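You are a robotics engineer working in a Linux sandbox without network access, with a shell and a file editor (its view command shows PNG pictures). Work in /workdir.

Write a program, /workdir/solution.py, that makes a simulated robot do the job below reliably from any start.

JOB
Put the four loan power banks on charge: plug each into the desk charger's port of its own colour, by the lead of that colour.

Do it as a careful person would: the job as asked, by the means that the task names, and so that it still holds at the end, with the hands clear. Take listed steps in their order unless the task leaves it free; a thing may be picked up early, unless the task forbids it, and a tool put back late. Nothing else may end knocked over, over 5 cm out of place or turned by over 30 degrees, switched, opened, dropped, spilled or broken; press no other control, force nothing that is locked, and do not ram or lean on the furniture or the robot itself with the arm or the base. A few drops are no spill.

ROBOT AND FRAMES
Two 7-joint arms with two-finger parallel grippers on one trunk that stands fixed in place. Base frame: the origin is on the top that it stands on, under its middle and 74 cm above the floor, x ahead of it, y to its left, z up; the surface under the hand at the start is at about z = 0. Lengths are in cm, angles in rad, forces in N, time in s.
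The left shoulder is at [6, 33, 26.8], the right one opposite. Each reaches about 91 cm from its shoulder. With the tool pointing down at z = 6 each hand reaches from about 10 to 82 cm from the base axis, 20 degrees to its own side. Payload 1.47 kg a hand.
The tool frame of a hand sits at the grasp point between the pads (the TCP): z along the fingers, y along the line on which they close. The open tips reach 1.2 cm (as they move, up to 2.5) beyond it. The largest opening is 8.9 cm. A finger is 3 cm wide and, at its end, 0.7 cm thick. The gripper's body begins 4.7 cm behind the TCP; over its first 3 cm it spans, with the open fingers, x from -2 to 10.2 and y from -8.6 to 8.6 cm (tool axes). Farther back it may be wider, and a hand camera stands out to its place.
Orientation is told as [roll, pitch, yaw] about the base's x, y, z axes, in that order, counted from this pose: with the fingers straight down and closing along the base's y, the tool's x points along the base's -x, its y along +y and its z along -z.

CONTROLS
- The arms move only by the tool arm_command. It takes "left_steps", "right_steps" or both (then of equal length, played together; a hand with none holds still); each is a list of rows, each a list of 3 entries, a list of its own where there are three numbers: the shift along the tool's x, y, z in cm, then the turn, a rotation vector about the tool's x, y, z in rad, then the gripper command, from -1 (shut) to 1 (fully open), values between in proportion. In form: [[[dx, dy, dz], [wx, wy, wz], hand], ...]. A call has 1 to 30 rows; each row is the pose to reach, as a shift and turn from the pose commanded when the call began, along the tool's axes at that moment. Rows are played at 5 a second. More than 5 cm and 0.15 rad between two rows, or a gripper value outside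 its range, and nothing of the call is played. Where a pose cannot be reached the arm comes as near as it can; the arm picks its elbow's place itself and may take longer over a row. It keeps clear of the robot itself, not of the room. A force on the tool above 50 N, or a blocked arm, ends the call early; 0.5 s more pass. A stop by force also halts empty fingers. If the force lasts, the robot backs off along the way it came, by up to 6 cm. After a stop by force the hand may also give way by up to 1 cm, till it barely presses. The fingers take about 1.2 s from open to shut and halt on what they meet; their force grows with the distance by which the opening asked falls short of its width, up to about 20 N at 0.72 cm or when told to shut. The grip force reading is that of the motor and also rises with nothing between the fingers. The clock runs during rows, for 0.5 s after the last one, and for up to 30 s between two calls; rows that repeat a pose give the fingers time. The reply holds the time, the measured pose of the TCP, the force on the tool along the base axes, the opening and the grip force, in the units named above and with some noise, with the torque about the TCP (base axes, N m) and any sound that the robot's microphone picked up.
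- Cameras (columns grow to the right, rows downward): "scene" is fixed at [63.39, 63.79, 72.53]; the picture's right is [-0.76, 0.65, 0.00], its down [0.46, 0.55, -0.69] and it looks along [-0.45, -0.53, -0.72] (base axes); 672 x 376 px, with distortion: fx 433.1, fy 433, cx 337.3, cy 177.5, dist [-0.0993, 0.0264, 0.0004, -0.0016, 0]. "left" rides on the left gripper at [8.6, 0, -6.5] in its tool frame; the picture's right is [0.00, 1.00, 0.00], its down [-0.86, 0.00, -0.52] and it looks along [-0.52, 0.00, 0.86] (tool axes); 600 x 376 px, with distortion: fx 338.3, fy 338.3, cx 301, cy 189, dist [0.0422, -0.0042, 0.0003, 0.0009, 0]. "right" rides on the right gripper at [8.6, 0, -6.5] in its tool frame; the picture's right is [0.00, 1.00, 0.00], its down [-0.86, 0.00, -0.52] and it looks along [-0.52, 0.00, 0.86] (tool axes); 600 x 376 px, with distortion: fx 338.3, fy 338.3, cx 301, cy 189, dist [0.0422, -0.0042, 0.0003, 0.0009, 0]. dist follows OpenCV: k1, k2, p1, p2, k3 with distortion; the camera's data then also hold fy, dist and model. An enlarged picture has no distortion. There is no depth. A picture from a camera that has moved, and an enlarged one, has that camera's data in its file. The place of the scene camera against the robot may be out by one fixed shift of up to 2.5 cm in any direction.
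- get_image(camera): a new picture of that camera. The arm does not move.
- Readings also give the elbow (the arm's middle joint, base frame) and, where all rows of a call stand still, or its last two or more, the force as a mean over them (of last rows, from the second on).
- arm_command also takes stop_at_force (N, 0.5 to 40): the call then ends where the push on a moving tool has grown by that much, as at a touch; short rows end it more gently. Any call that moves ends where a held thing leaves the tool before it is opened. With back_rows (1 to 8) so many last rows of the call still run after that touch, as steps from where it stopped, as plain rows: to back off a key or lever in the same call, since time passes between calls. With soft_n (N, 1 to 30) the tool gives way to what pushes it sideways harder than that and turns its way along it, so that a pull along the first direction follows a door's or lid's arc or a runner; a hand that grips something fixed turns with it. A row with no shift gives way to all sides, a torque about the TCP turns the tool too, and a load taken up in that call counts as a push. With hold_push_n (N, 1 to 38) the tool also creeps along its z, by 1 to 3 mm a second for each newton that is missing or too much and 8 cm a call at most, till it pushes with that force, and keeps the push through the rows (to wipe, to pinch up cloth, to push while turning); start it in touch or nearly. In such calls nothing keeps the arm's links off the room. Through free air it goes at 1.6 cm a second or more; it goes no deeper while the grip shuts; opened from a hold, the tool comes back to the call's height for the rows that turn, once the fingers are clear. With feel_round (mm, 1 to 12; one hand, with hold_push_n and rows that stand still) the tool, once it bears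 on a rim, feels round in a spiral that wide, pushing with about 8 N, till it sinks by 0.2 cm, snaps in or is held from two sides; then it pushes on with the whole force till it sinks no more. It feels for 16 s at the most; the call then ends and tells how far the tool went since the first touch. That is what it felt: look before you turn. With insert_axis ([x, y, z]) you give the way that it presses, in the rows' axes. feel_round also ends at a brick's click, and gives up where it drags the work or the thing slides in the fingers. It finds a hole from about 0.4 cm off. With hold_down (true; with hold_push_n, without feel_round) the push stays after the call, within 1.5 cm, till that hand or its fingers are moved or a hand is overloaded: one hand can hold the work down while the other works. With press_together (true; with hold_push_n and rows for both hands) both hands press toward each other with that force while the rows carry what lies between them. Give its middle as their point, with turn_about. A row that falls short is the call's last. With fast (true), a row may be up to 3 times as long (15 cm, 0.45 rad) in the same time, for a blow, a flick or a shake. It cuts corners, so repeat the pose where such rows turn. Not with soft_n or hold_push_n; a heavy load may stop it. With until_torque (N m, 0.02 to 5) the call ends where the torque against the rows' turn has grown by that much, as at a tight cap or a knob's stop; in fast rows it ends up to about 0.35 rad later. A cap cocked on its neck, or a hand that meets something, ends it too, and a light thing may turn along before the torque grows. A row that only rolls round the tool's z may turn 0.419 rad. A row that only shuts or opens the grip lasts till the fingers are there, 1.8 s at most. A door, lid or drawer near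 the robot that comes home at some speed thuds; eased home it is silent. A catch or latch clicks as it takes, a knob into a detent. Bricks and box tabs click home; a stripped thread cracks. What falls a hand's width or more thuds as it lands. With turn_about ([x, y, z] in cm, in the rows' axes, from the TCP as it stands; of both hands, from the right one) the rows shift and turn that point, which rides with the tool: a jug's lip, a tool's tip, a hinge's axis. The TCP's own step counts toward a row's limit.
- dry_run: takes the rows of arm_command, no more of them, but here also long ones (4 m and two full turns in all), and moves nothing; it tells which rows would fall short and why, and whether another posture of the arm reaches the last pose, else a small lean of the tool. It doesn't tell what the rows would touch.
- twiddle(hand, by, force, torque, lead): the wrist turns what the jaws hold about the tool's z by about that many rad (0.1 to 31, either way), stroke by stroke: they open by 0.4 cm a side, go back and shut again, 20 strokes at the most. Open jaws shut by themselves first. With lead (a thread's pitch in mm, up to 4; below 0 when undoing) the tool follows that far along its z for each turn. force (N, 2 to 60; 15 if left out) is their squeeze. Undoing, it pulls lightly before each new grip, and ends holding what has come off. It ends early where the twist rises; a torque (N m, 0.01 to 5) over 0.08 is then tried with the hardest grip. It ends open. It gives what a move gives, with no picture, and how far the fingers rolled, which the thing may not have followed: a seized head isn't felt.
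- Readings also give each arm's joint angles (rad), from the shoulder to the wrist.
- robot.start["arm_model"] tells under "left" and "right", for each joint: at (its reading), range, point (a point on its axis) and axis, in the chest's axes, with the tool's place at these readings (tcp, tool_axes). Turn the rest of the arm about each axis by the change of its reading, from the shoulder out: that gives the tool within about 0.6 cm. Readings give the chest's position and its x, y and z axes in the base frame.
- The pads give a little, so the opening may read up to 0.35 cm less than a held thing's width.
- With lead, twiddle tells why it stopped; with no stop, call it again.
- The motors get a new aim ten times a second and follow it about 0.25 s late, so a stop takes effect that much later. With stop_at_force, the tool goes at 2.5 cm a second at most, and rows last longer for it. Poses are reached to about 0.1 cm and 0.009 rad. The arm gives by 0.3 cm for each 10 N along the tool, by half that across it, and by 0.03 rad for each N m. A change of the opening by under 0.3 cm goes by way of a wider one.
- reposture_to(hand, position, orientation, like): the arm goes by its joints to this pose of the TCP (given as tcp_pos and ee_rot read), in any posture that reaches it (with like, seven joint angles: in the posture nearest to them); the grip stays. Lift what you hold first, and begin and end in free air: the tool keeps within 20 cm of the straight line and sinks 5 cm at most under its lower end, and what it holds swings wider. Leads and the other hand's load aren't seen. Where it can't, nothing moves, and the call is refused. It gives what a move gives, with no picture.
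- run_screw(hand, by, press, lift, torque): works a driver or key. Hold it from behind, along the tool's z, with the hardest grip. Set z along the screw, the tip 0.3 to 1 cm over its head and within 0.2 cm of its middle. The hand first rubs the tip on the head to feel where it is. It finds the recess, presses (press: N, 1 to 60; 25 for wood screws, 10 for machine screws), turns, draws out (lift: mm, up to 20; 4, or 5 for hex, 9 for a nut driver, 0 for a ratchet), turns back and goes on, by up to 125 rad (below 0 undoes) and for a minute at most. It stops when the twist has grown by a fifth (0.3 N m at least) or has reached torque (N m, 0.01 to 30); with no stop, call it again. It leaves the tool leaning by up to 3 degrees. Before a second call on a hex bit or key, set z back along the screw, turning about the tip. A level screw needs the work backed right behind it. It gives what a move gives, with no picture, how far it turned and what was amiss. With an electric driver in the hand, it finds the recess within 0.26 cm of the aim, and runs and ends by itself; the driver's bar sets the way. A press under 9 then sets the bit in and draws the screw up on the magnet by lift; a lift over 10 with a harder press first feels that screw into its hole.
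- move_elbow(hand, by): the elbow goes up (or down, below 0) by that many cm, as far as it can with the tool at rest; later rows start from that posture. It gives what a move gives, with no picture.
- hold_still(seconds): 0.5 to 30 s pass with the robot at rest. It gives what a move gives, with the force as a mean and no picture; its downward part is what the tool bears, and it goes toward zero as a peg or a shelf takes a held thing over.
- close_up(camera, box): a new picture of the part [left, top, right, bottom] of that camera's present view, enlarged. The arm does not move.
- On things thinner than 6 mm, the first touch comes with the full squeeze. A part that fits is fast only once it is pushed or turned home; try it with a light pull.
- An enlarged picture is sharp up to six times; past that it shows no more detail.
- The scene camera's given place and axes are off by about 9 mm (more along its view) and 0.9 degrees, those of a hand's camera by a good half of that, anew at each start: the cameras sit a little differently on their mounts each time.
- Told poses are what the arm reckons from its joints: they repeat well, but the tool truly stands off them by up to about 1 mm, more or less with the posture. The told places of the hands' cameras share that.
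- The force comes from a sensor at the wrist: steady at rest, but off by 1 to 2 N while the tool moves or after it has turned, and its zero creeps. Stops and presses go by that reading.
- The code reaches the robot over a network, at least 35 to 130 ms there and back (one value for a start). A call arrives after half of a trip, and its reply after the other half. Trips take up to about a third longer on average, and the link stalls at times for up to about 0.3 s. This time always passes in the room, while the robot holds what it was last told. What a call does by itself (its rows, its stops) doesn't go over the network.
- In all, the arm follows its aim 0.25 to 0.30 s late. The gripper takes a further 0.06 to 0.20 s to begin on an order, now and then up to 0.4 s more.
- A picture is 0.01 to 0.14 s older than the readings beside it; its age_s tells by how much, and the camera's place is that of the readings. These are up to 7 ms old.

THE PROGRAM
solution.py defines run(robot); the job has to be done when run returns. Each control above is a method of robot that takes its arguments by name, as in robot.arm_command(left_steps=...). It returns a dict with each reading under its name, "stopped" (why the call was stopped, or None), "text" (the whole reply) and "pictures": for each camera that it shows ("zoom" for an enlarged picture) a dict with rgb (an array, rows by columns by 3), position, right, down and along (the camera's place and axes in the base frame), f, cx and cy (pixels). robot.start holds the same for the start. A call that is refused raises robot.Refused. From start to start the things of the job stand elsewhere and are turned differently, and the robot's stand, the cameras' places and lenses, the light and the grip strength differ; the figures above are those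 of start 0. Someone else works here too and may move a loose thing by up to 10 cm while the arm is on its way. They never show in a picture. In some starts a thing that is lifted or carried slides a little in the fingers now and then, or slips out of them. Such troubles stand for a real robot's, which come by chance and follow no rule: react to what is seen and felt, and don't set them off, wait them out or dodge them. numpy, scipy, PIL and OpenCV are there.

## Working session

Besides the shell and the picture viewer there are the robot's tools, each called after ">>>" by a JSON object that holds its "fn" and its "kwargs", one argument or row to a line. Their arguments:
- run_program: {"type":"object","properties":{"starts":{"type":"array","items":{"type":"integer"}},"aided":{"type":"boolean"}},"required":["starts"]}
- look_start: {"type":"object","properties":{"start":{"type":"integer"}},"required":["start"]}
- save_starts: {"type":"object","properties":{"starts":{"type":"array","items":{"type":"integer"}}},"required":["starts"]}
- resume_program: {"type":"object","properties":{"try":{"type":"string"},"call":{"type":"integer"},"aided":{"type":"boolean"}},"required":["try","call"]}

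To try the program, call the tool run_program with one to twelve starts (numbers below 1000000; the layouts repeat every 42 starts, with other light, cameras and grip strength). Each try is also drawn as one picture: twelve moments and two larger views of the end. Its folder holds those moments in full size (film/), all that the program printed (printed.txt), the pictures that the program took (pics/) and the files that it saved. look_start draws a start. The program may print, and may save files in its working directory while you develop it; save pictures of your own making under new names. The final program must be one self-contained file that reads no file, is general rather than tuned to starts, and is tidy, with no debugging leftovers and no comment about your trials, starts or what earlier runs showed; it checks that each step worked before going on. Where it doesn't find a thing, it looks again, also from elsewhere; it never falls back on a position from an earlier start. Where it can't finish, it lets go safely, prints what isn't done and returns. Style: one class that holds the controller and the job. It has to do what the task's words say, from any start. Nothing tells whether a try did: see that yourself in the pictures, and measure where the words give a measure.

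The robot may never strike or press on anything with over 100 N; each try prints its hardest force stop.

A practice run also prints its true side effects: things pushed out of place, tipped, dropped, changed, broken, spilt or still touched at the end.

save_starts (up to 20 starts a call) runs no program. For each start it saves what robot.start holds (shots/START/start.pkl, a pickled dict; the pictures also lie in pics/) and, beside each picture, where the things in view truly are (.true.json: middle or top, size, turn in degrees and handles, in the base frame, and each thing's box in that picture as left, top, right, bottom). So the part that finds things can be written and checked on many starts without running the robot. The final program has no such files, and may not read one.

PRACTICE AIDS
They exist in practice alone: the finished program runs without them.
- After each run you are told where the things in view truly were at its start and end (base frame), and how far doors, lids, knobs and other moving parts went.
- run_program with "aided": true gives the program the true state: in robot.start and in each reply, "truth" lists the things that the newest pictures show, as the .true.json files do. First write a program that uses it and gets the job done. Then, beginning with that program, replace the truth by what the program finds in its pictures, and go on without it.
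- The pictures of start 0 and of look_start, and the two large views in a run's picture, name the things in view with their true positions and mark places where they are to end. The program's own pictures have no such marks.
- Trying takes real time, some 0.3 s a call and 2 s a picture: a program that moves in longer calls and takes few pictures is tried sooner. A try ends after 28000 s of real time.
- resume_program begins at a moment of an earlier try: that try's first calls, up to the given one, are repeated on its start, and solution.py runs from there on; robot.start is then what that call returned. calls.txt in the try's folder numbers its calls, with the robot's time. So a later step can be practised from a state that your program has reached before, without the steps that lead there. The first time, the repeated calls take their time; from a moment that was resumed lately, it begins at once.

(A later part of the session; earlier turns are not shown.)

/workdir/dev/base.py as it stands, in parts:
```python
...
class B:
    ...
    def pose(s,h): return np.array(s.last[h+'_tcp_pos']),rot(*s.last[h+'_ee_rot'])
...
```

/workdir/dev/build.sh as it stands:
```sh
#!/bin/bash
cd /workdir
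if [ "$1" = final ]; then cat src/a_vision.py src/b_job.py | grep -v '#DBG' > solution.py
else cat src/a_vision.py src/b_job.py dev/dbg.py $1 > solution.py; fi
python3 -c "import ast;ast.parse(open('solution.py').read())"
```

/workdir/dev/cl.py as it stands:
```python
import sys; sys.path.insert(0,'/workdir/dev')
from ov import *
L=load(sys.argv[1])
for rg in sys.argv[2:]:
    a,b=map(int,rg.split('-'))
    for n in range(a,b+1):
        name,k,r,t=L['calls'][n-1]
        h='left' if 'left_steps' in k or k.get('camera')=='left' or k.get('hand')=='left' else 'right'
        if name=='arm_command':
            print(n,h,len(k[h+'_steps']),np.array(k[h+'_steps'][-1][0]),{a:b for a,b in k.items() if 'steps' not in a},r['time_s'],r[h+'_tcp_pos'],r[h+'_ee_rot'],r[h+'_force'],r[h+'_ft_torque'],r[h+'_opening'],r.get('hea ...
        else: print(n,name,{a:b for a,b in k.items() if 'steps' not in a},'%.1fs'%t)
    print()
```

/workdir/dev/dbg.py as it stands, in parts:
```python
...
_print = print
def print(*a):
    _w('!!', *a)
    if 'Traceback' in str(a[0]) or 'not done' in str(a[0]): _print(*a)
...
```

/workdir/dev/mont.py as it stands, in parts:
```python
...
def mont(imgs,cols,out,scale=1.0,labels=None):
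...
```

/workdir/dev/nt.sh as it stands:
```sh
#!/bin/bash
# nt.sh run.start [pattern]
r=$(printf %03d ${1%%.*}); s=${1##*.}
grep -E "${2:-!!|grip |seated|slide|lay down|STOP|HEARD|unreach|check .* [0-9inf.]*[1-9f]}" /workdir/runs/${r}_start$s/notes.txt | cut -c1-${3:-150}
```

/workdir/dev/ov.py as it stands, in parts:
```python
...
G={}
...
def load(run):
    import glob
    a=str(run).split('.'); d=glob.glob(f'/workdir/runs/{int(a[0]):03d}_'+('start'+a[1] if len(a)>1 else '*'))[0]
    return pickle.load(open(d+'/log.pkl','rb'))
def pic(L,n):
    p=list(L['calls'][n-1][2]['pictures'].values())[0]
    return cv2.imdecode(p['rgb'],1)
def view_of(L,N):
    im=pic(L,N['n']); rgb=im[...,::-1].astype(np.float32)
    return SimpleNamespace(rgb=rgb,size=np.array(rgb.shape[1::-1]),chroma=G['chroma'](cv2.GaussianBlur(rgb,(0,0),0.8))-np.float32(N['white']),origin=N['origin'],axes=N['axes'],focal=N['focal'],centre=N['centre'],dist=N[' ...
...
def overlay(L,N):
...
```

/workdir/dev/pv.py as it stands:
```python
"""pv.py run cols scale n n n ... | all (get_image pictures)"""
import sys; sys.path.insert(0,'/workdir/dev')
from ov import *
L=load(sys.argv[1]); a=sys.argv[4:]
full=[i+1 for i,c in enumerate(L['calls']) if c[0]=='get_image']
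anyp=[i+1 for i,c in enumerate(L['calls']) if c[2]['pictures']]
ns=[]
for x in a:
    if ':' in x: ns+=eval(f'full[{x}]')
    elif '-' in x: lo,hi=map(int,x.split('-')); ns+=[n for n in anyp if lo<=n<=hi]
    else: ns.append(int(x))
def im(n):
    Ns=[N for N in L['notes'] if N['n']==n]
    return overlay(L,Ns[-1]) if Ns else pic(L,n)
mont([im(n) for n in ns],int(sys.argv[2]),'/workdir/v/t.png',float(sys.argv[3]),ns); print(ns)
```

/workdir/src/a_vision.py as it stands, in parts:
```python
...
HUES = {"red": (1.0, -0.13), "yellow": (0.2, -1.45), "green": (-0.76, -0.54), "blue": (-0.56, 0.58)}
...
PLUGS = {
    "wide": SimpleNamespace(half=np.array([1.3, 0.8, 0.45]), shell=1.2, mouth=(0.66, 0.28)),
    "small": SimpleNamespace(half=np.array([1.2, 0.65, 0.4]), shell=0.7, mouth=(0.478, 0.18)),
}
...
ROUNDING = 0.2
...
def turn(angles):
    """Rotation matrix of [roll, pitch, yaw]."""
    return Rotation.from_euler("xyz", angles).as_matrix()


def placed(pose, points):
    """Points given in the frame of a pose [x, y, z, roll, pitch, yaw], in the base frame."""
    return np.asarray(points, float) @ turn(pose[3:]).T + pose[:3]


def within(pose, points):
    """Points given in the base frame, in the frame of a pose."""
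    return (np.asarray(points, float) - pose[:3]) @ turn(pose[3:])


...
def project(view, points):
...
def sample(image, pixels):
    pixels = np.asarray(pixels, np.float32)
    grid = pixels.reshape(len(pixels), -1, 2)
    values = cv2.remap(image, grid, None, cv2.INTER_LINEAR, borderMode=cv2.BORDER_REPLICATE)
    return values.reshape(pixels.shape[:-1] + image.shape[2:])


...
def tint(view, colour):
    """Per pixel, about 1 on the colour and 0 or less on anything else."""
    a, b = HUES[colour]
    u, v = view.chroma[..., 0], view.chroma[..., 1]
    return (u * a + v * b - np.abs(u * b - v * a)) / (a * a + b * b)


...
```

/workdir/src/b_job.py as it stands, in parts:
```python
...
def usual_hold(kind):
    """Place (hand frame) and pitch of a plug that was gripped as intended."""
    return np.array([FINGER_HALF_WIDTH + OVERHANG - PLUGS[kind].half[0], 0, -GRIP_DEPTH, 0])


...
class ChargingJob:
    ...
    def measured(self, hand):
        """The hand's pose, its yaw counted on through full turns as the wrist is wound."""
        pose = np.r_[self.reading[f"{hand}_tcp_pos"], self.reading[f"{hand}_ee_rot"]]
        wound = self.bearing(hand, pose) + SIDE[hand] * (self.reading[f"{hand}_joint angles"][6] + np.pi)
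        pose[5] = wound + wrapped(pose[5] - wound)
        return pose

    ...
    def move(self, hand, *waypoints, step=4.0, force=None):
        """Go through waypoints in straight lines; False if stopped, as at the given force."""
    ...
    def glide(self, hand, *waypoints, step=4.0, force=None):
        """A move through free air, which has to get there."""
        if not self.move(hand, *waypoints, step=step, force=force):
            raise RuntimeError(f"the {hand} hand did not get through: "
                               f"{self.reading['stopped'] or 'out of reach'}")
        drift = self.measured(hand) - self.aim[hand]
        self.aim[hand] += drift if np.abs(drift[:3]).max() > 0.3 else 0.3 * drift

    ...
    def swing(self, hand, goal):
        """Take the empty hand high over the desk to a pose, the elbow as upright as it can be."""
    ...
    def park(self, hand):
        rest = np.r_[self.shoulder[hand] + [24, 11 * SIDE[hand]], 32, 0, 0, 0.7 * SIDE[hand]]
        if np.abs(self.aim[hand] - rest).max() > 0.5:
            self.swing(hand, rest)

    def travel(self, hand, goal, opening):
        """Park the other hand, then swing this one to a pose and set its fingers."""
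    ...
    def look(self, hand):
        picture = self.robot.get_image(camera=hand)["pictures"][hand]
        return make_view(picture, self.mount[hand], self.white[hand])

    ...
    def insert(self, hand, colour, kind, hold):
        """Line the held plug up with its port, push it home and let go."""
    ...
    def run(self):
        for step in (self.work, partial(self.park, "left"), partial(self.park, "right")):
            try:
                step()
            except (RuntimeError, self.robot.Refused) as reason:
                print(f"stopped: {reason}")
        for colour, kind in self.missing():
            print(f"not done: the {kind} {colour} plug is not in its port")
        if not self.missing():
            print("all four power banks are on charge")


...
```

View /workdir/v/t.png

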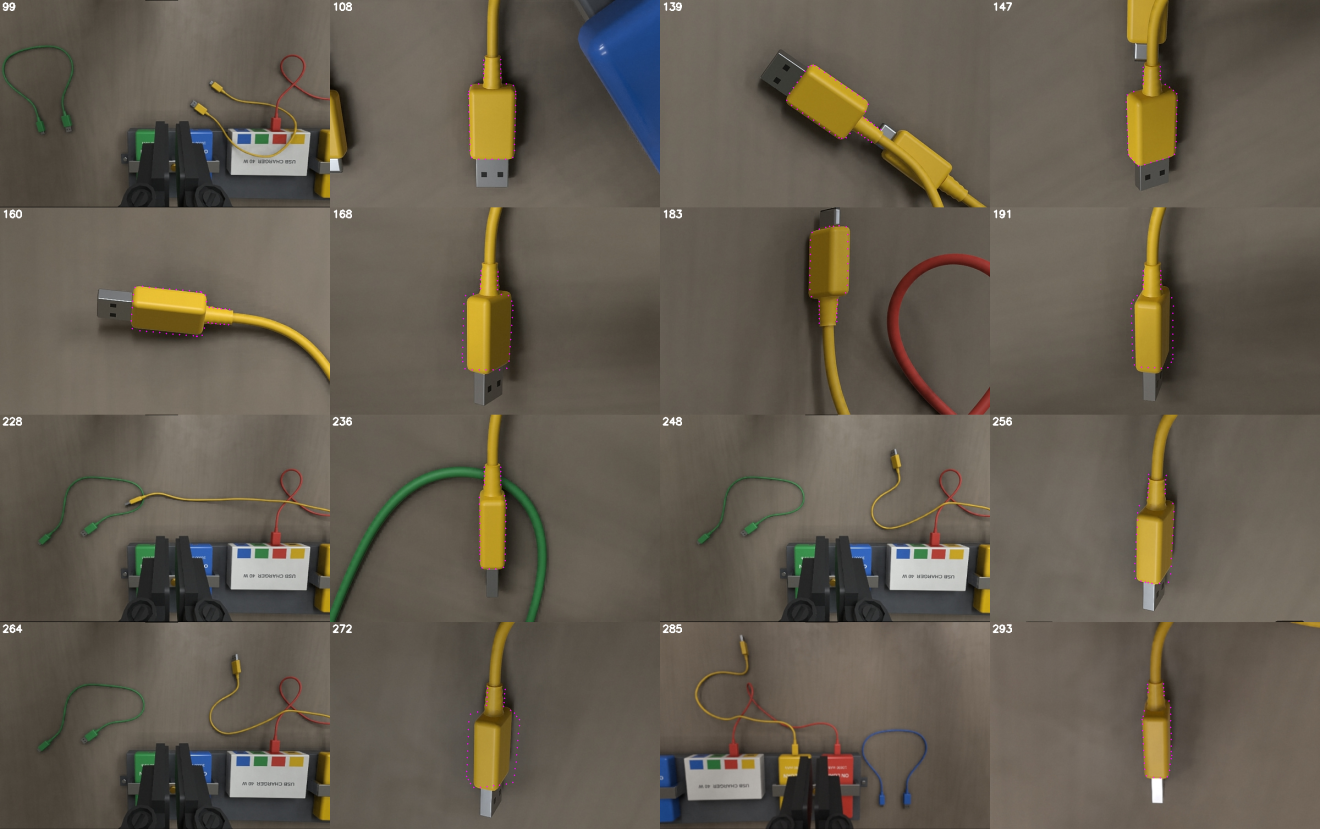

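```bash
cd /workdir && cat > dev/x2.py <<'E'
def tweak(job):
    def work():
        P=np.array([30,0,12.,-0.785,0,0])
        hold=usual_hold('wide')[:3]+[0.5,0,0]
        Bp=np.r_[placed(P,-hold),P[3:]]
        Aang=np.array([-0.785,0,-np.pi])
        Ap=np.r_[P[:3]-turn(Aang)@[2.1,0,-1.82],Aang]
        job.park('left')
        job.travel('right',np.array([32,-3,16,0,0,-np.pi]),0.9)
        job.glide('right',Ap)
        job.opening['left']=2.6
        far=np.r_[placed(Bp,[-3,0,8]),Bp[3:]]
        job.swing('left',far)
        job.glide('left',far)
        for off in ([-3,0,4],[-1.5,0,2],[-1,0,1],[-0.6,0,0],[-0.3,0,0],[0,0,0]):
            g=np.r_[placed(Bp,off),Bp[3:]]
            ok=job.move('left',g,step=1,force=5)
            _print(off,ok,within(Bp,job.measured('left')[:3]),job.measured('right')-Ap,job.reading['left_force'],job.reading['stopped'],'' if ok else job.reading['text'][:400])
        job.look('left'); job.look('right')
        job.robot.get_image(camera='scene')
        _print(job.reading['left_joint angles'],job.reading['right_joint angles'])
        job.move('left',far)
    job.work=work
E
dev/build.sh dev/x2.py
```

```text
(no output)
```

>>> {"fn": "run_program", "kwargs": {
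  "starts": [0],
  "aided": true
}}

```text
start 0: the program ran to its end; ended at 30 s after 19 calls; force stops 0; side effects: none; picture: runs/018_start0/film.png
truly, at the start (base frame, cm): blue charging lead middle [25.2, 37.8, 0.2]; wide blue plug middle [36.9, 40.2, 0.5], turned -93.0 degrees; small blue plug middle [36.5, 34.3, 0.4], turned -93.0 degrees; red charging lead middle [26.4, 4.7, 0.3]; wide red plug middle [23.6, 16.1, 0.5], turned 0.0 degrees; small red plug middle [29.6, 16.2, 0.4], turned 0.0 degrees; yellow charging lead middle [30.4, -1.3, 0.3]; wide yellow plug middle [39.0, -9.3, 0.5], turned -150.0 degrees; small yellow plug middle [34.0, -12.7, 0.4], turned -147.0 degrees; green charging lead middle [24.6, -42.2, 0.2]; wide green plug middle [35.9, -38.3, 0.5], turned -86.0 degrees; small green plug middle [36.2, -44.3, 0.4], turned -86.0 degrees
truly, at the end (base frame, cm): blue charging lead middle [25.2, 37.8, 0.2]; wide blue plug middle [36.9, 40.2, 0.5], turned -93.0 degrees; small blue plug middle [36.5, 34.3, 0.4], turned -93.0 degrees; red charging lead middle [26.4, 4.7, 0.3]; wide red plug middle [23.6, 16.1, 0.5], turned 0.0 degrees; small red plug middle [29.6, 16.2, 0.4], turned 0.0 degrees; yellow charging lead middle [30.4, -1.3, 0.3]; wide yellow plug middle [39.0, -9.3, 0.5], turned -150.0 degrees; small yellow plug middle [34.0, -12.7, 0.4], turned -147.0 degrees; green charging lead middle [24.6, -42.2, 0.2]; wide green plug middle [35.9, -38.3, 0.5], turned -86.0 degrees; small green plug middle [36.2, -44.3, 0.4], turned -86.0 degrees
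[-3, 0, 4] True [-2.99   0.045  4.051] [-0.06  -0.054  0.013 -0.002  0.    -0.   ] [-0.1, -0.1, 0.2] None 
[-1.5, 0, 2] True [-1.48   0.009  2.021] [-0.06  -0.054  0.013 -0.002  0.    -0.   ] [0.0, 0.3, 0.0] None 
[-1, 0, 1] True [-0.93   0.051  1.031] [-0.06  -0.054  0.013 -0.002  0.    -0.   ] [-0.1, 0.0, -0.1] None 
[-0.6, 0, 0] True [-0.57  -0.02   0.042] [-0.06  -0.054  0.013 -0.002  0.    -0.   ] [0.0, 0.0, -0.1] None 
[-0.3, 0, 0] True [-0.27   0.022  0.027] [-0.06  -0.054  0.003 -0.002  0.    -0.   ] [-0.1, -0.3, 0.1] None 
[0, 0, 0] True [0.07  0.008 0.07 ] [-0.06  -0.054  0.003 -0.002  0.    -0.   ] [0.0, -0.1, 0.1] None 
[1.859, -0.686, -1.189, 2.934, 0.291, -0.009, -2.836] [1.164, -0.216, -0.435, 2.702, 1.433, 0.48, -0.562]
not done: the wide red plug is not in its port
not done: the small red plug is not in its port
not done: the wide yellow plug is not in its port
not done: the small yellow plug is not in its port
not done: the wide green plug is not in its port
not done: the small green plug is not in its port
not done: the wide blue plug is not in its port
not done: the small blue plug is not in its port
seated 0 real 44 cpu 0
```

```bash
cd /workdir && python3 dev/pv.py 18.0 3 0.8 1-19; python3 - <<'E'
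import pickle
st=pickle.load(open('/workdir/shots/0/start.pkl','rb'))
for h in ('left','right'):
    m=st['arm_model'][h]; print(h)
    for k,v in m.items(): print('  ',k,v)
E
```

```text
[13, 14, 15]
left
   at [0.67265, -0.34086, -0.2714, 2.15321, -0.09198, 1.31912, -2.70212]
   range [[-3.05433, 3.05433], [-2.02458, 2.05949], [-3.05433, 3.05433], [-0.05236, 3.15905], [-3.05433, 3.05433], [-1.65806, 3.10669], [-3.05433, 3.05433]]
   point [[6.0, 33.0, 0.0], [6.0, 33.0, 0.0], [-1.66, 39.1, 27.62], [2.94, 37.24, 29.31], [35.01, 22.96, 28.24], [35.01, 22.96, 28.24], [41.88, 19.73, 18.54]]
   axis [[0.0, 0.0, -1.0], [0.623, 0.7822, 0.0], [0.2616, -0.2083, -0.9424], [0.4026, 0.911, -0.0897], [-0.8765, 0.4118, 0.2493], [0.4251, 0.9051, -0.0007], [0.0006, 0.0005, 1.0]]
   slides [False, False, False, False, False, False, False]
   tcp [41.87, 19.72, 3.56]
   tool_axes [[-1.0, -0.0005, 0.0006], [-0.0005, 1.0, -0.0005], [-0.0006, -0.0005, -1.0]]
right
   at [1.08315, -0.41678, -0.41172, 2.12668, -0.16546, 1.40272, -2.4103]
   range [[-3.05433, 3.05433], [-2.02458, 2.05949], [-3.05433, 3.05433], [-0.05236, 3.15905], [-3.05433, 3.05433], [-1.65806, 3.10669], [-3.05433, 3.05433]]
   point [[6.0, -33.0, 0.0], [6.0, -33.0, 0.0], [0.44, -43.48, 26.8], [4.36, -40.58, 28.74], [31.3, -18.12, 30.55], [31.3, -18.12, 30.55], [36.96, -13.05, 20.84]]
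   axis [[0.0, 0.0, 1.0], [-0.8834, 0.4686, 0.0], [-0.1897, -0.3576, 0.9144], [-0.6382, 0.7527, 0.162], [0.7339, 0.6583, -0.1674], [-0.6678, 0.7444, -0.0004], [0.0002, -0.0003, -1.0]]
   slides [False, False, False, False, False, False, False]
   tcp [36.96, -13.06, 5.86]
   tool_axes [[-1.0, 0.0, -0.0002], [0.0, 1.0, -0.0003], [0.0002, -0.0003, -1.0]]
```

View /workdir/v/t.png

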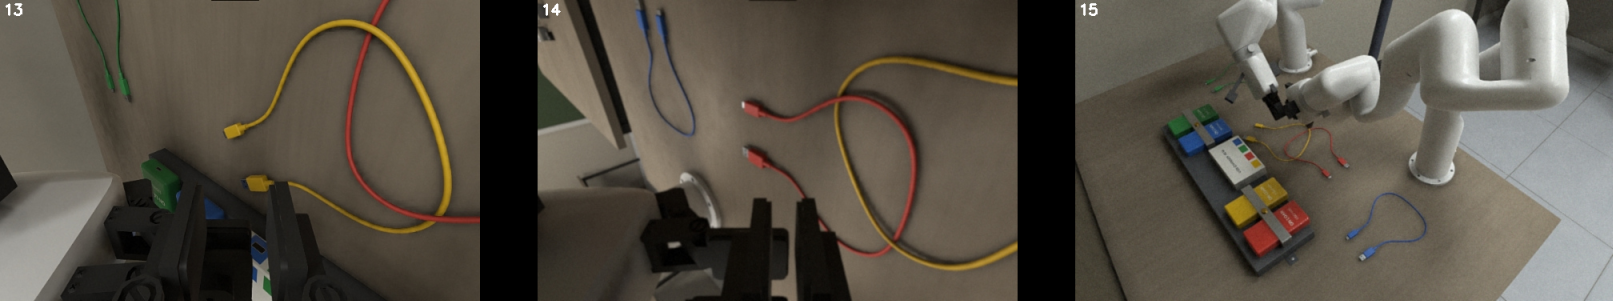

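```bash
cd /workdir && cat > dev/ovs.py <<'E'
"""ovs.py out cols scale run:a-b ... : overview pictures, cropped"""
import sys; sys.path.insert(0,'/workdir/dev')
from ov import *
ims=[];names=[]
for a in sys.argv[3:]:
    run,r=a.split(':'); lo,hi=map(int,r.split('-')); L=load(run)
    for n in range(lo,min(hi,len(L['calls']))+1):
        if L['calls'][n-1][0]=='get_image': ims.append(pic(L,n)[:300]); names.append(f'{run}:{n}')
mont(ims,int(sys.argv[1]),'/workdir/v/t.png',float(sys.argv[2]),names); print(names)
E
python3 dev/ovs.py 3 0.8 17.29:72-74 17.29:100-102 17.29:118-122 17.29:355-357 17.29:372-374 17.29:388-414 17.33:115-118 17.33:133-136 17.33:158-162 17.22:136-140; dev/nt.sh 17.29 'lay down' 200 | head -8
```

```text
['17.29:74', '17.29:102', '17.29:119', '17.29:357', '17.29:373', '17.29:390', '17.29:411', '17.33:117', '17.33:134', '17.33:158', '17.22:139']
[95 108s] lay down 2.097 [26.246 13.444  2.62   0.     0.     2.642] 0.0 6.889 False [  9.064 -11.304  -0.57   -0.002  -0.007   0.007]
[135 178s] lay down 5.005 [30.813 30.995  2.65   0.     0.     2.001] 0.0 0.0 True [0. 0. 0. 0. 0. 0.]
[156 210s] lay down 1.559 [ 33.049 -37.01    2.65    0.      0.     -1.636] 0.0 0.0 False [0. 0. 0. 0. 0. 0.]
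[268 368s] lay down 2.307 [32.308 45.749  2.62   0.     0.     0.621] 0.0 0.0 False [ 0.  0.  0.  0.  0. -0.]
[366 506s] lay down 8.107 [ 28.521 -10.833   2.62    0.      0.      2.231] 0.0 7.284 False [ 3.065 11.131  0.     0.     0.    -0.01 ]
[383 536s] lay down 1.585 [ 31.088 -11.301   2.62    0.      0.     -2.335] 0.0 3.987 False [2.807 8.899 0.    0.    0.    0.011]
[404 563s] lay down 1.736 [19.8    2.103  2.62   0.     0.     0.602] 0.0 0.0 False [14.814 -2.405  0.     0.     0.     0.002]
```

View /workdir/v/t.png

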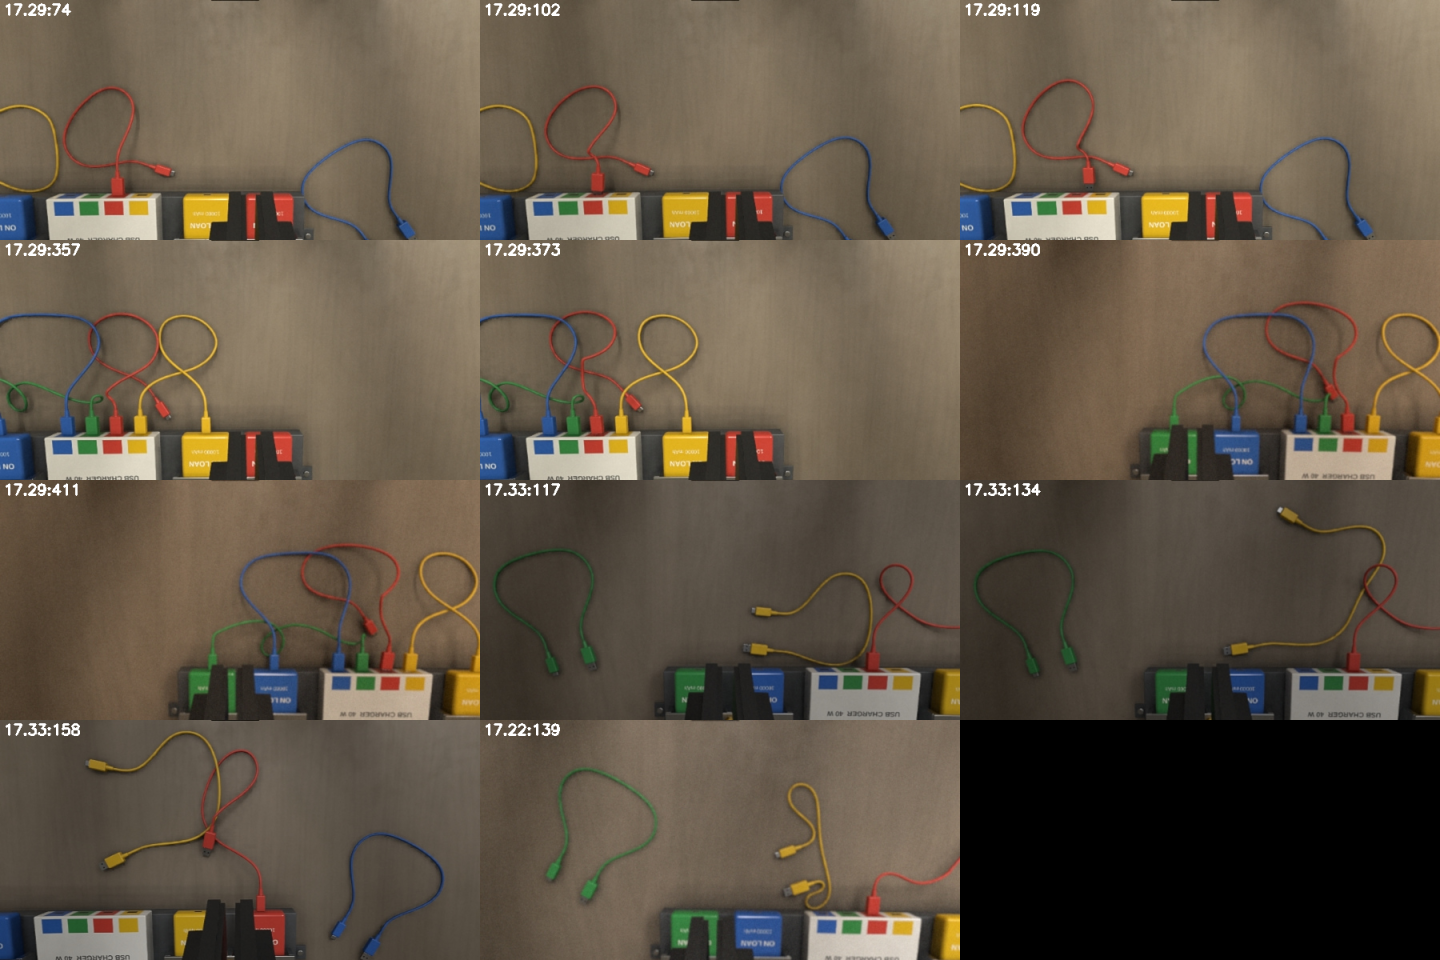

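```bash
cd /workdir && cat > dev/t3.py <<'E'
import sys; sys.path.insert(0,'/workdir/dev')
from ov import *
import glob
globals().update({k:G[k] for k in 'PLUGS project placed sample tint HUES ROUNDING within'.split()})
def stand_out(view,port,colour,kind):
    shape=PLUGS[kind]; half=shape.half
    out=np.arange(-1.0,shape.shell+0.3,0.01)
    lines=[[(-2*half[0]-x, side*(half[1]-0.22), half[2]-ROUNDING) for side in (-1,1)] for x in out]
    prof=np.clip(sample(tint(view,colour),project(view,placed(port,lines))),0,1).min(1)
    fall=-np.convolve(prof,np.repeat([1,0,-1],[10,1,10])/10,'valid')
    return out[10:-10][fall.argmax()],fall.max(),np.median(prof[:80])
ims=[];nm=[]
for d in sorted(glob.glob('runs/01[67]_*')):
    run=d[5:8]+'.'+d.split('start')[1]; L=load(run); o=[]
    for N in L['notes']:
        if N['args'][0]!='check': continue
        v,im=view_of(L,N); pose,kind=N['plug']; colour=N['args'][1]
        port=np.r_[placed(pose,[PLUGS[kind].half[0],0,0]),pose[3:]]
        tr=[t for t in L['calls'][N['n']-1][2].get('truth',[]) if t['name']==f'{kind} {colour} plug']
        g=stand_out(v,port,colour,kind); t=(41.8 if kind=='wide' else 41.65)-tr[0]['centre'][0] if tr else np.nan
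        o.append('%s%s %.2f/%.2f(%.1f)'%(colour[0],kind[0],g[0],t,g[1]))
        if not abs(g[0]-t)<0.12 or t>0.14: ims.append(overlay(L,N)); nm.append(run+' '+o[-1])
    print(run,' '.join(o))
mont(ims[:16],4,'v/t.png',0.55,nm[:16])
E
python3 dev/t3.py
```

```text
016.1 rs -0.01/0.05(0.8) ys -0.03/0.05(0.6) rw -0.04/0.00(0.8) yw -0.05/0.00(0.6) bs 0.06/0.05(0.8) bw 0.04/0.00(0.8) gs 0.05/0.05(0.9) gw 0.05/0.00(0.8)
016.11 rs -0.06/0.05(0.7) rw -0.03/0.00(0.8) ys -0.06/0.05(0.6) yw -0.03/0.00(0.7) bw -0.05/0.00(0.8) gs -0.06/0.05(0.8) bs -0.04/0.05(0.8) gw 0.08/0.10(0.8)
016.16 ys -0.03/0.05(0.6) yw -0.03/0.00(0.6) rw -0.03/0.00(0.8) rs -0.04/0.05(0.7) bs -0.08/0.05(0.8) gw -0.09/0.00(0.8) gs -0.08/0.05(0.8) bw 0.03/0.10(0.8)
016.28 rs 0.01/0.05(0.7) ys -0.01/0.05(0.7) yw 0.00/0.00(0.7) rw 0.02/0.00(0.8) gw 0.03/0.00(0.9) gs 0.02/0.05(0.8) bw 0.03/0.00(0.8)
016.3 rw -0.09/0.00(0.8) rs -0.08/0.05(0.8) bw -0.11/0.00(0.7) gw -0.10/0.00(0.7) gs -0.06/0.05(0.8)
016.31 
016.7 rs -0.08/0.05(0.8) rw -0.06/0.00(0.8) ys -0.07/0.05(0.6) yw -0.07/0.00(0.7) gs -0.05/0.05(0.8) bs -0.05/0.05(0.8) bw -0.08/0.00(0.8) gw -0.08/0.00(0.8)
016.8 ys -0.06/0.05(0.6) rs -0.07/0.05(0.7) yw 0.06/0.20(0.6) rw -0.11/0.00(0.7) gs -0.09/0.05(0.8) bs -0.10/0.05(0.8) gw -0.09/0.00(0.8) bw -0.10/0.00(0.8)
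017.0 rs 0.00/0.05(0.8) ys 0.01/0.05(0.7) rw 0.01/0.00(0.8) yw 0.01/0.00(0.7) bs 0.01/0.05(0.8) gs 0.03/0.05(0.8) bw -0.05/0.00(0.6) gw -0.04/0.00(0.7)
017.1 yw -0.05/0.00(0.6) rw -0.04/0.00(0.8) ys -0.01/0.05(0.7) rs 0.01/0.05(0.8) bs 0.03/0.05(0.8) gw 0.05/0.00(0.8) bw 0.02/0.00(0.7) gs 0.03/0.05(0.8)
017.16 rw -0.05/0.00(0.8) rs -0.08/0.05(0.8) yw -0.07/0.00(0.6) ys -0.06/0.05(0.6) gw -0.08/0.00(0.8) gs -0.07/0.05(0.8) bw 0.02/0.10(0.9) rw -0.04/0.00(0.7) rs -0.07/0.05(0.7) yw -0.06/0.00(0.6) ys -0.05/0.05(0.7) gw -0.08/0.00(0.8) gs -0.06/0.05(0.8) bw 0.03/0.10(0.8) bs -0.09/0.05(0.7)
017.21 yw -0.17/0.00(0.4) ys -0.12/0.05(0.4) rw -0.15/0.00(0.7) rs -0.09/0.05(0.6) bw -0.07/0.00(0.8) gw -0.06/0.00(0.8) bs -0.07/0.05(0.7) gs -0.05/0.05(0.8)
017.22 
017.28 ys -0.04/0.05(0.7) rw -0.03/0.00(0.8) yw -0.04/0.00(0.7) rs -0.07/0.05(0.7) gw 0.02/0.00(0.9) bs 0.02/0.05(0.8) gs 0.03/0.05(0.9) bw 0.03/0.00(0.8)
017.29 rw -0.79/0.70(0.0) yw -0.05/0.00(0.6) ys -0.07/0.05(0.6) bw -0.08/0.00(0.7) bs -0.05/0.05(0.8) gw -0.06/0.00(0.8) gs -0.06/0.05(0.8) yw -0.02/0.00(0.7) ys -0.04/0.05(0.6) rw 1.14/2.20(0.0) rs -0.05/0.05(0.8) bw -0.05/0.00(0.8) bs -0.02/0.05(0.8) gw -0.02/0.00(0.7) gs -0.04/0.05(0.8)
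017.3 ys -0.08/0.05(0.6) rw -0.06/0.00(0.8) yw -0.09/0.00(0.7) rs -0.05/0.05(0.8) gw -0.10/0.00(0.8) bs -0.09/0.05(0.7) bw -0.11/0.00(0.7) gs -0.07/0.05(0.8)
017.31 
017.33 rw -0.83/9.00(0.0) rs -0.02/0.05(0.8) ys -0.02/0.05(0.7) rs -0.03/0.05(0.8) yw -0.03/0.00(0.7) gw -0.07/0.00(0.8) bs -0.90/0.25(0.2) bw -0.08/0.00(0.8) gs -0.08/0.05(0.8) rw -0.03/0.00(0.8) ys 0.02/0.05(0.6) rs -0.03/0.05(0.8) yw -0.03/0.00(0.7) gw -0.07/0.00(0.8) bs -0.55/0.25(0.2) bw -0.09/0.00(0.8) gs -0.07/0.05(0.8)
017.4 rs -0.06/0.05(0.8) ys -0.05/0.05(0.7) rw -0.04/0.00(0.8) yw 0.07/0.10(0.6) bw -0.05/0.00(0.6) bs -0.01/0.05(0.6) gs 0.01/0.05(0.8) gw -0.02/0.00(0.7)
017.9 rw -0.05/0.00(0.7) rs -0.05/0.05(0.8) yw -0.07/0.00(0.6) ys -0.06/0.05(0.6) gs -0.04/0.05(0.8) bw -0.07/0.00(0.7) bs -0.08/0.05(0.7) gw -0.08/0.00(0.7)
```

View /workdir/v/t.png

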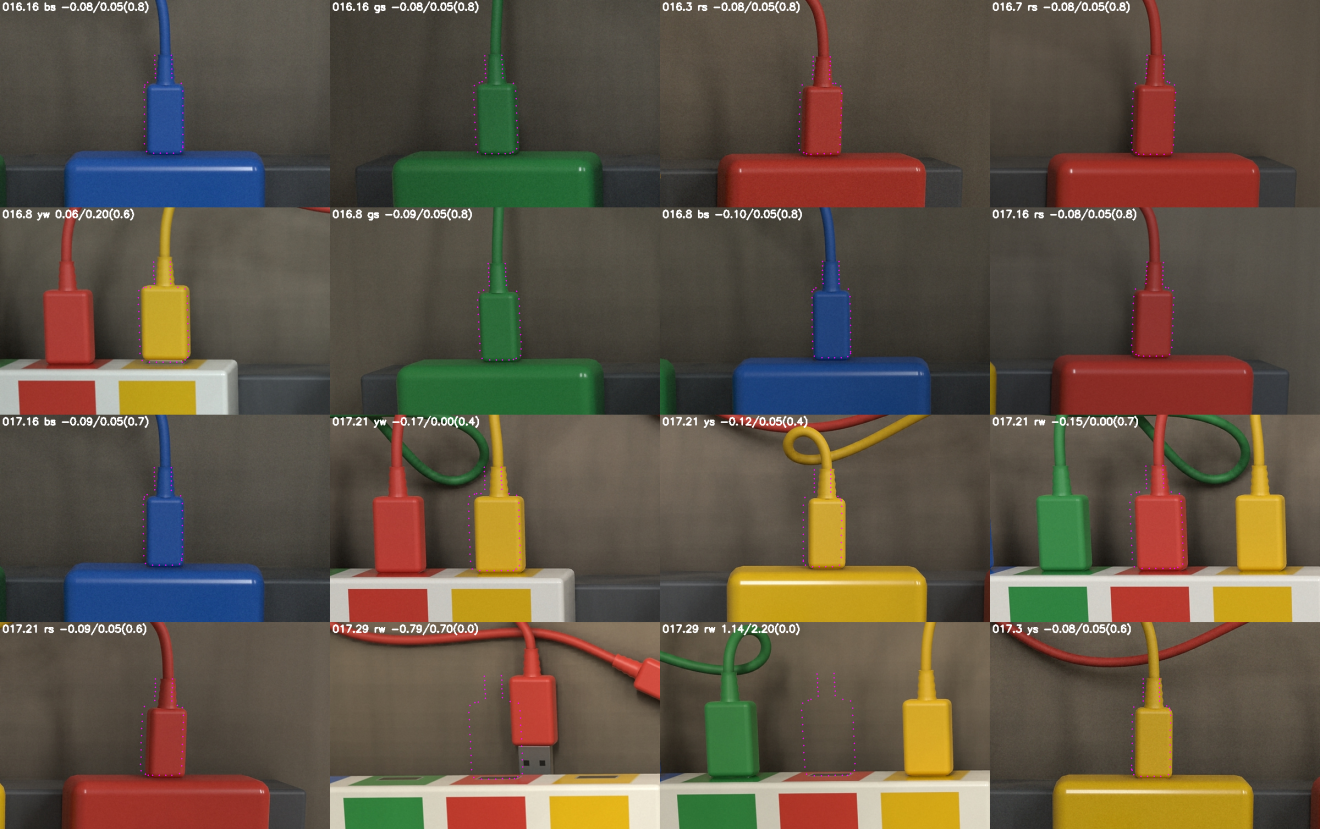

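```bash
cd /workdir && dev/nt.sh 17.33 'check blue small|hold|press' 120 | tail -12; python3 dev/pv.py 17.33 3 0.7 196 354 356 $(dev/nt.sh 17.33 'check blue small' | sed 's/^\[\([0-9]*\).*/\1/') 374-376; python3 - <<'E'
import sys; sys.path.insert(0,'/workdir/dev')
from ov import *
L=load('17.33')
for n,c in enumerate(L['calls'],1):
    if n in range(355,372):
        print(n,c[0],c[2].get('heard'),[(t['centre'],t['yaw'],t['tilt']) for t in c[2].get('truth',[]) if t['name']=='small blue plug'])
E
python3 dev/cl.py 17.33 357-362
```

```text
[263 360s] hold green small [ 0.813  0.08  -2.29   0.044] [0.037 0.08  0.037 0.004]
[267 366s] press 18 0.802 snap [-1.6, 0.1, -0.4]
[285 389s] hold green wide [ 0.779  0.08  -2.258  0.011] [0.017 0.08  0.018 0.003]
[289 396s] press 18 1.251 snap [-1.3, 0.1, -0.1]
[331 471s] hold blue wide [ 0.778  0.02  -2.285  0.009] [0.022 0.02  0.021 0.019]
[335 478s] press 18 1.39 snap [-1.1, 0.5, 0.6]
[354 506s] hold blue small [ 0.826  0.08  -2.478 -0.025] [ 0.017  0.08   0.017 -0.033]
[358 513s] press 18 0.84 snap [-0.3, 1.0, -2.9]
[370 528s] check blue small 0.15
[409 577s] hold red wide [ 0.77  -0.005 -2.185  0.188] [ 0.009 -0.005  0.009  0.037]
[413 584s] press 18 1.347 snap [-0.4, -0.9, -3.2]
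[425 596s] check blue small 0.0
[196, 354, 356, 370, 425, 375, 376]
355 arm_command None [([39.7, -14.5, 4.4], 90.0, 90)]
356 close_up None [([39.7, -14.5, 4.4], 90.0, 90)]
357 arm_command None [([40.3, -14.5, 4.4], 90.0, 90)]
358 arm_command snap [([41.5, -14.5, 4.2], 90.0, 88)]
359 arm_command None [([41.4, -14.4, 4.2], 86.0, 92)]
360 arm_command None [([41.4, -14.4, 4.2], 86.0, 92)]
361 reposture_to None [([41.4, -14.4, 4.2], 86.0, 92)]
362 reposture_to None [([41.4, -14.4, 4.2], 86.0, 92)]
363 close_up None [([41.4, -14.4, 4.2], 86.0, 92)]
364 close_up None [([41.4, -14.4, 4.2], 86.0, 92)]
365 close_up None [([41.4, -14.4, 4.2], 86.0, 92)]
366 reposture_to None [([41.4, -14.4, 4.2], 86.0, 92)]
367 reposture_to None [([41.4, -14.4, 4.2], 86.0, 92)]
368 arm_command None [([41.4, -14.4, 4.2], 86.0, 92)]
369 close_up None [([41.4, -14.4, 4.2], 86.0, 92)]
370 close_up None [([41.4, -14.4, 4.2], 86.0, 92)]
371 close_up None [([41.4, -14.4, 4.2], 86.0, 92)]
357 right 2 [-0.612  0.022 -0.088] {} 508.9 [39.45, -14.46, 6.69] [0.001, 0.026, 0.0] [-0.2, 0.4, -0.2] [-0.04, 0.0, 0.0] 1.24   4.2s
358 right 17 [-2.367 -0.001 -0.06 ] {'stop_at_force': 18} 512.7 [40.72, -14.48, 6.55] [-0.005, 0.035, 0.0] [-0.3, 1.0, -2.9] [0.05, 0.0, 0.04] 1.24 snap stopped in row 16 (right hand): the force on the tool change 15.8s
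359 right 2 [0. 0. 0.] {} 513.9 [40.7, -14.49, 6.73] [0.002, 0.031, 0.0] [-2.6, -0.1, -0.2] [0.04, 0.05, 0.01] 2.0   5.9s
360 right 7 [ 0.373  0.002 -9.297] {} 515.9 [40.59, -14.42, 16.1] [0.002, 0.028, 0.0] [-0.3, 0.1, 0.0] [-0.01, -0.05, 0.02] 2.09   7.6s
361 reposture_to {'hand': 'right', 'position': [30.0, -44.0, 32.0], 'orientation': [0.0, 0.0, -0.7000000000000002], 'like': [-0.4297622790966885, -0.3, 0, 2.2, 0, 1.2, -2.8713549326864816]} 2.8s
362 reposture_to {'hand': 'left', 'position': [42.49974576159019, 13.050499167799693, 33.17948442320254], 'orientation': [0.0, 0.3999999999999999, -0.0010057520587269941], 'like': [0.5002025149115387, -0.3, 0, 2.2, 0, 1.2, -2.6423958907369816]} 3.7s
```

View /workdir/v/t.png

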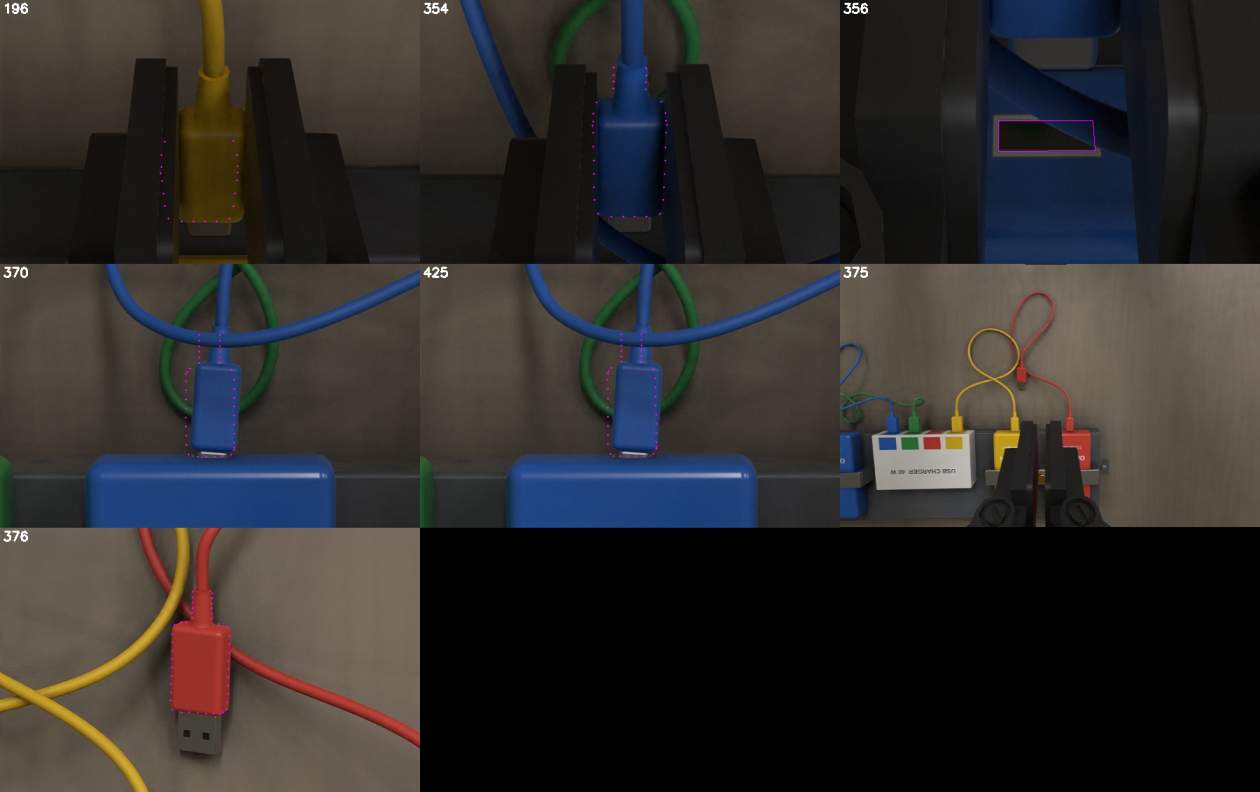

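```bash
cd /workdir && cat dev/th.py; for r in 17.33 17.29 17.4 17.16 17.1 17.22; do echo $r; dev/nt.sh $r 'edges|hold|!!' 130 | grep -B2 '!!' | head -12; done; python3 - <<'E'
import sys; sys.path.insert(0,'/workdir/dev')
from ov import *
L=load('17.33')
N=[N for N in L['notes'] if N['n']==196][0]
v,im=view_of(L,N)
t=np.clip(G['tint'](v,'yellow'),0,1.2)/1.2*255
L=load('17.29')
N=[N for N in L['notes'] if N['n']==133][0]
v2,im2=view_of(L,N)
mont([im*2,cv2.cvtColor(t.astype(np.uint8),8),overlay(L,N)],3,'v/t.png',0.8,['a','b','c'])
E
```

```text
import sys; sys.path.insert(0,'/workdir/dev')
from ov import *
def true_pose(r,colour,kind,near_yaw=0):
    for t in r.get('truth',[]):
        if t['name']==f'{kind} {colour} plug':
            yaw=np.radians(t['yaw']+90); pitch=np.radians(90-t.get('tilt',0))
            if abs(G['wrapped'](yaw-near_yaw))>np.pi/2: yaw=G['wrapped'](yaw+np.pi)
            d=np.array([np.cos(yaw)*np.cos(pitch),np.sin(yaw)*np.cos(pitch),-np.sin(pitch)])
            return np.r_[np.array(t['centre'])-d*G['PLUGS'][kind].shell/2,0,pitch,yaw]
if __name__=='__main__':
  for run in sys.argv[1:]:
    if run[0]=='-': continue
    L=load(run)
    for N in L['notes']:
        if N['args'][0]=='hold':
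            r=L['calls'][N['n']-1][2]; _,c,k=N['args'][:3]
            T=true_pose(r,c,k)
            if T is None: print(N['n'],'no truth'); continue
            pose,exp=N['data'][:2]
            th=np.r_[G['within'](pose,T[:3]),T[4]-pose[4]]
            ed=[]; G['note']=lambda *a,**k: ed.extend(a[1:])
            h=G['fit_hold'](view_of(L,N)[0],pose,c,k,*N['data'][1:])
            print(run,N['n'],c,k,'true',th,'prior err',exp-th,'meas err',None if h is None else h-th,'w %.2f s %.2f'%(np.ptp(ed[1]),ed[2]))
17.33
[108 118s] edges [-1.08  1.03] [-0.29  0.34] 0.509
[108 118s] hold red small [ 0.86   0.025 -2.311 -0.006] [0.015 0.025 0.015 0.001]
[152 197s] !! wide red plug: it has come loose
--
[196 257s] edges [-0.4   1.07] [-0.46  0.13] 0.151
[196 257s] hold yellow small [ 1.116 -0.08  -2.138  0.39 ] [ 0.266 -0.08   0.275  0.359]
[196 257s] !! yellow lead: the plug sits badly in the fingers
--
[409 577s] edges [-1.08  0.98] [-0.32  0.31] 0.483
[409 577s] hold red wide [ 0.77  -0.005 -2.185  0.188] [ 0.009 -0.005  0.009  0.037]
[428 599s] !! all four power banks are on charge
17.29
[65 62s] edges [-1.22  1.02] [-0.27  0.36] 0.496
[65 62s] hold red wide [ 0.735  0.045 -2.235  0.018] [-0.029  0.045 -0.031  0.039]
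[83 88s] !! red lead: the grip missed: the fingers shut to 0.00 cm
[111 136s] !! red lead: the grip missed: the fingers shut to 0.00 cm
[114 141s] !! wide red plug: it has come loose
[133 164s] edges [-0.92  0.68] [-0.19  0.41] 0.305
[133 164s] hold red wide [ 0.684  0.08  -2.319  0.422] [-0.041  0.08  -0.044  0.397]
[133 164s] !! red lead: the plug sits badly in the fingers
--
[433 606s] edges [-1.17  0.38] [-0.2   0.43] 0.205
[433 606s] hold red small [ 0.775  0.08  -2.186  0.342] [-0.224  0.    -0.26   0.518]
[444 618s] !! wide red plug: it has come loose
17.4
[270 368s] edges [-1.18  0.94] [-0.4   0.22] 0.513
[270 368s] hold blue small [ 0.732 -0.08  -2.82   0.001] [-0.052 -0.08  -0.051 -0.022]
[270 368s] !! blue lead: the plug sits badly in the fingers
[293 406s] edges [-1.01  1.55] [-0.29  0.32] 0.431
[293 406s] hold blue small [ 1.088  0.015 -2.005 -0.643] [ 0.183  0.015  0.196 -0.825]
[293 406s] !! blue lead: the plug sits badly in the fingers
--
[342 490s] edges [-0.93  1.08] [-0.29  0.32] 0.4
[342 490s] hold blue small [ 0.723  0.015 -2.078  0.056] [ 0.    -0.055  0.167 -0.01 ]
[362 514s] !! all four power banks are on charge
17.16
[200 274s] edges [-1.03  0.97] [-0.19  0.44] 0.423
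[200 274s] hold green small [ 0.827  0.08  -2.378  0.031] [ 0.014  0.08   0.015 -0.019]
[224 304s] !! blue lead: the grip missed: the fingers shut to 0.00 cm
[263 357s] edges [-1.16  1.15] [-0.22  0.39] 0.547
[263 357s] hold blue wide [ 0.758  0.08  -2.166  0.025] [0.033 0.08  0.031 0.003]
[282 381s] !! blue lead: the right hand did not get through: out of reach
[296 397s] !! blue lead: the right hand did not get through: out of reach
[346 466s] edges [-0.9   1.11] [-0.2   0.43] 0.418
[346 466s] hold blue small [ 0.968  0.08  -2.381  0.015] [ 0.104  0.08   0.115 -0.036]
[366 492s] !! all four power banks are on charge
17.1
[323 467s] edges [-1.03  0.86] [-0.21  0.41] 0.373
[323 467s] hold blue small [ 0.831  0.08  -2.407  0.07 ] [-0.019  0.08  -0.024 -0.014]
[343 492s] !! all four power banks are on charge
17.22
[67 61s] edges [-1.19  1.1 ] [-0.33  0.29] 0.497
[67 61s] hold red wide [ 0.785 -0.02  -2.182  0.032] [ 0.005 -0.02   0.005  0.041]
[89 89s] !! red lead: the left hand did not get through: stopped in row 7 (left hand): the held thing left the tool; the commanded
[107 113s] edges [-1.16  1.26] [-0.33  0.28] 0.435
[107 113s] hold red small [ 0.916 -0.025 -2.465 -0.429] [ 0.045 -0.025  0.043 -0.424]
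[107 113s] !! red lead: the plug sits badly in the fingers
[130 147s] !! red lead: the left hand did not get through: out of reach
[153 179s] !! yellow lead: the grip missed: the fingers shut to 0.03 cm
[166 197s] !! yellow lead: the grip missed: the fingers shut to 0.00 cm
--
[296 376s] edges [-1.21  1.08] [-0.31  0.29] 0.457
[296 376s] hold blue wide [ 0.692 -0.01  -2.209  0.037] [-0.009 -0.01  -0.008  0.072]
```

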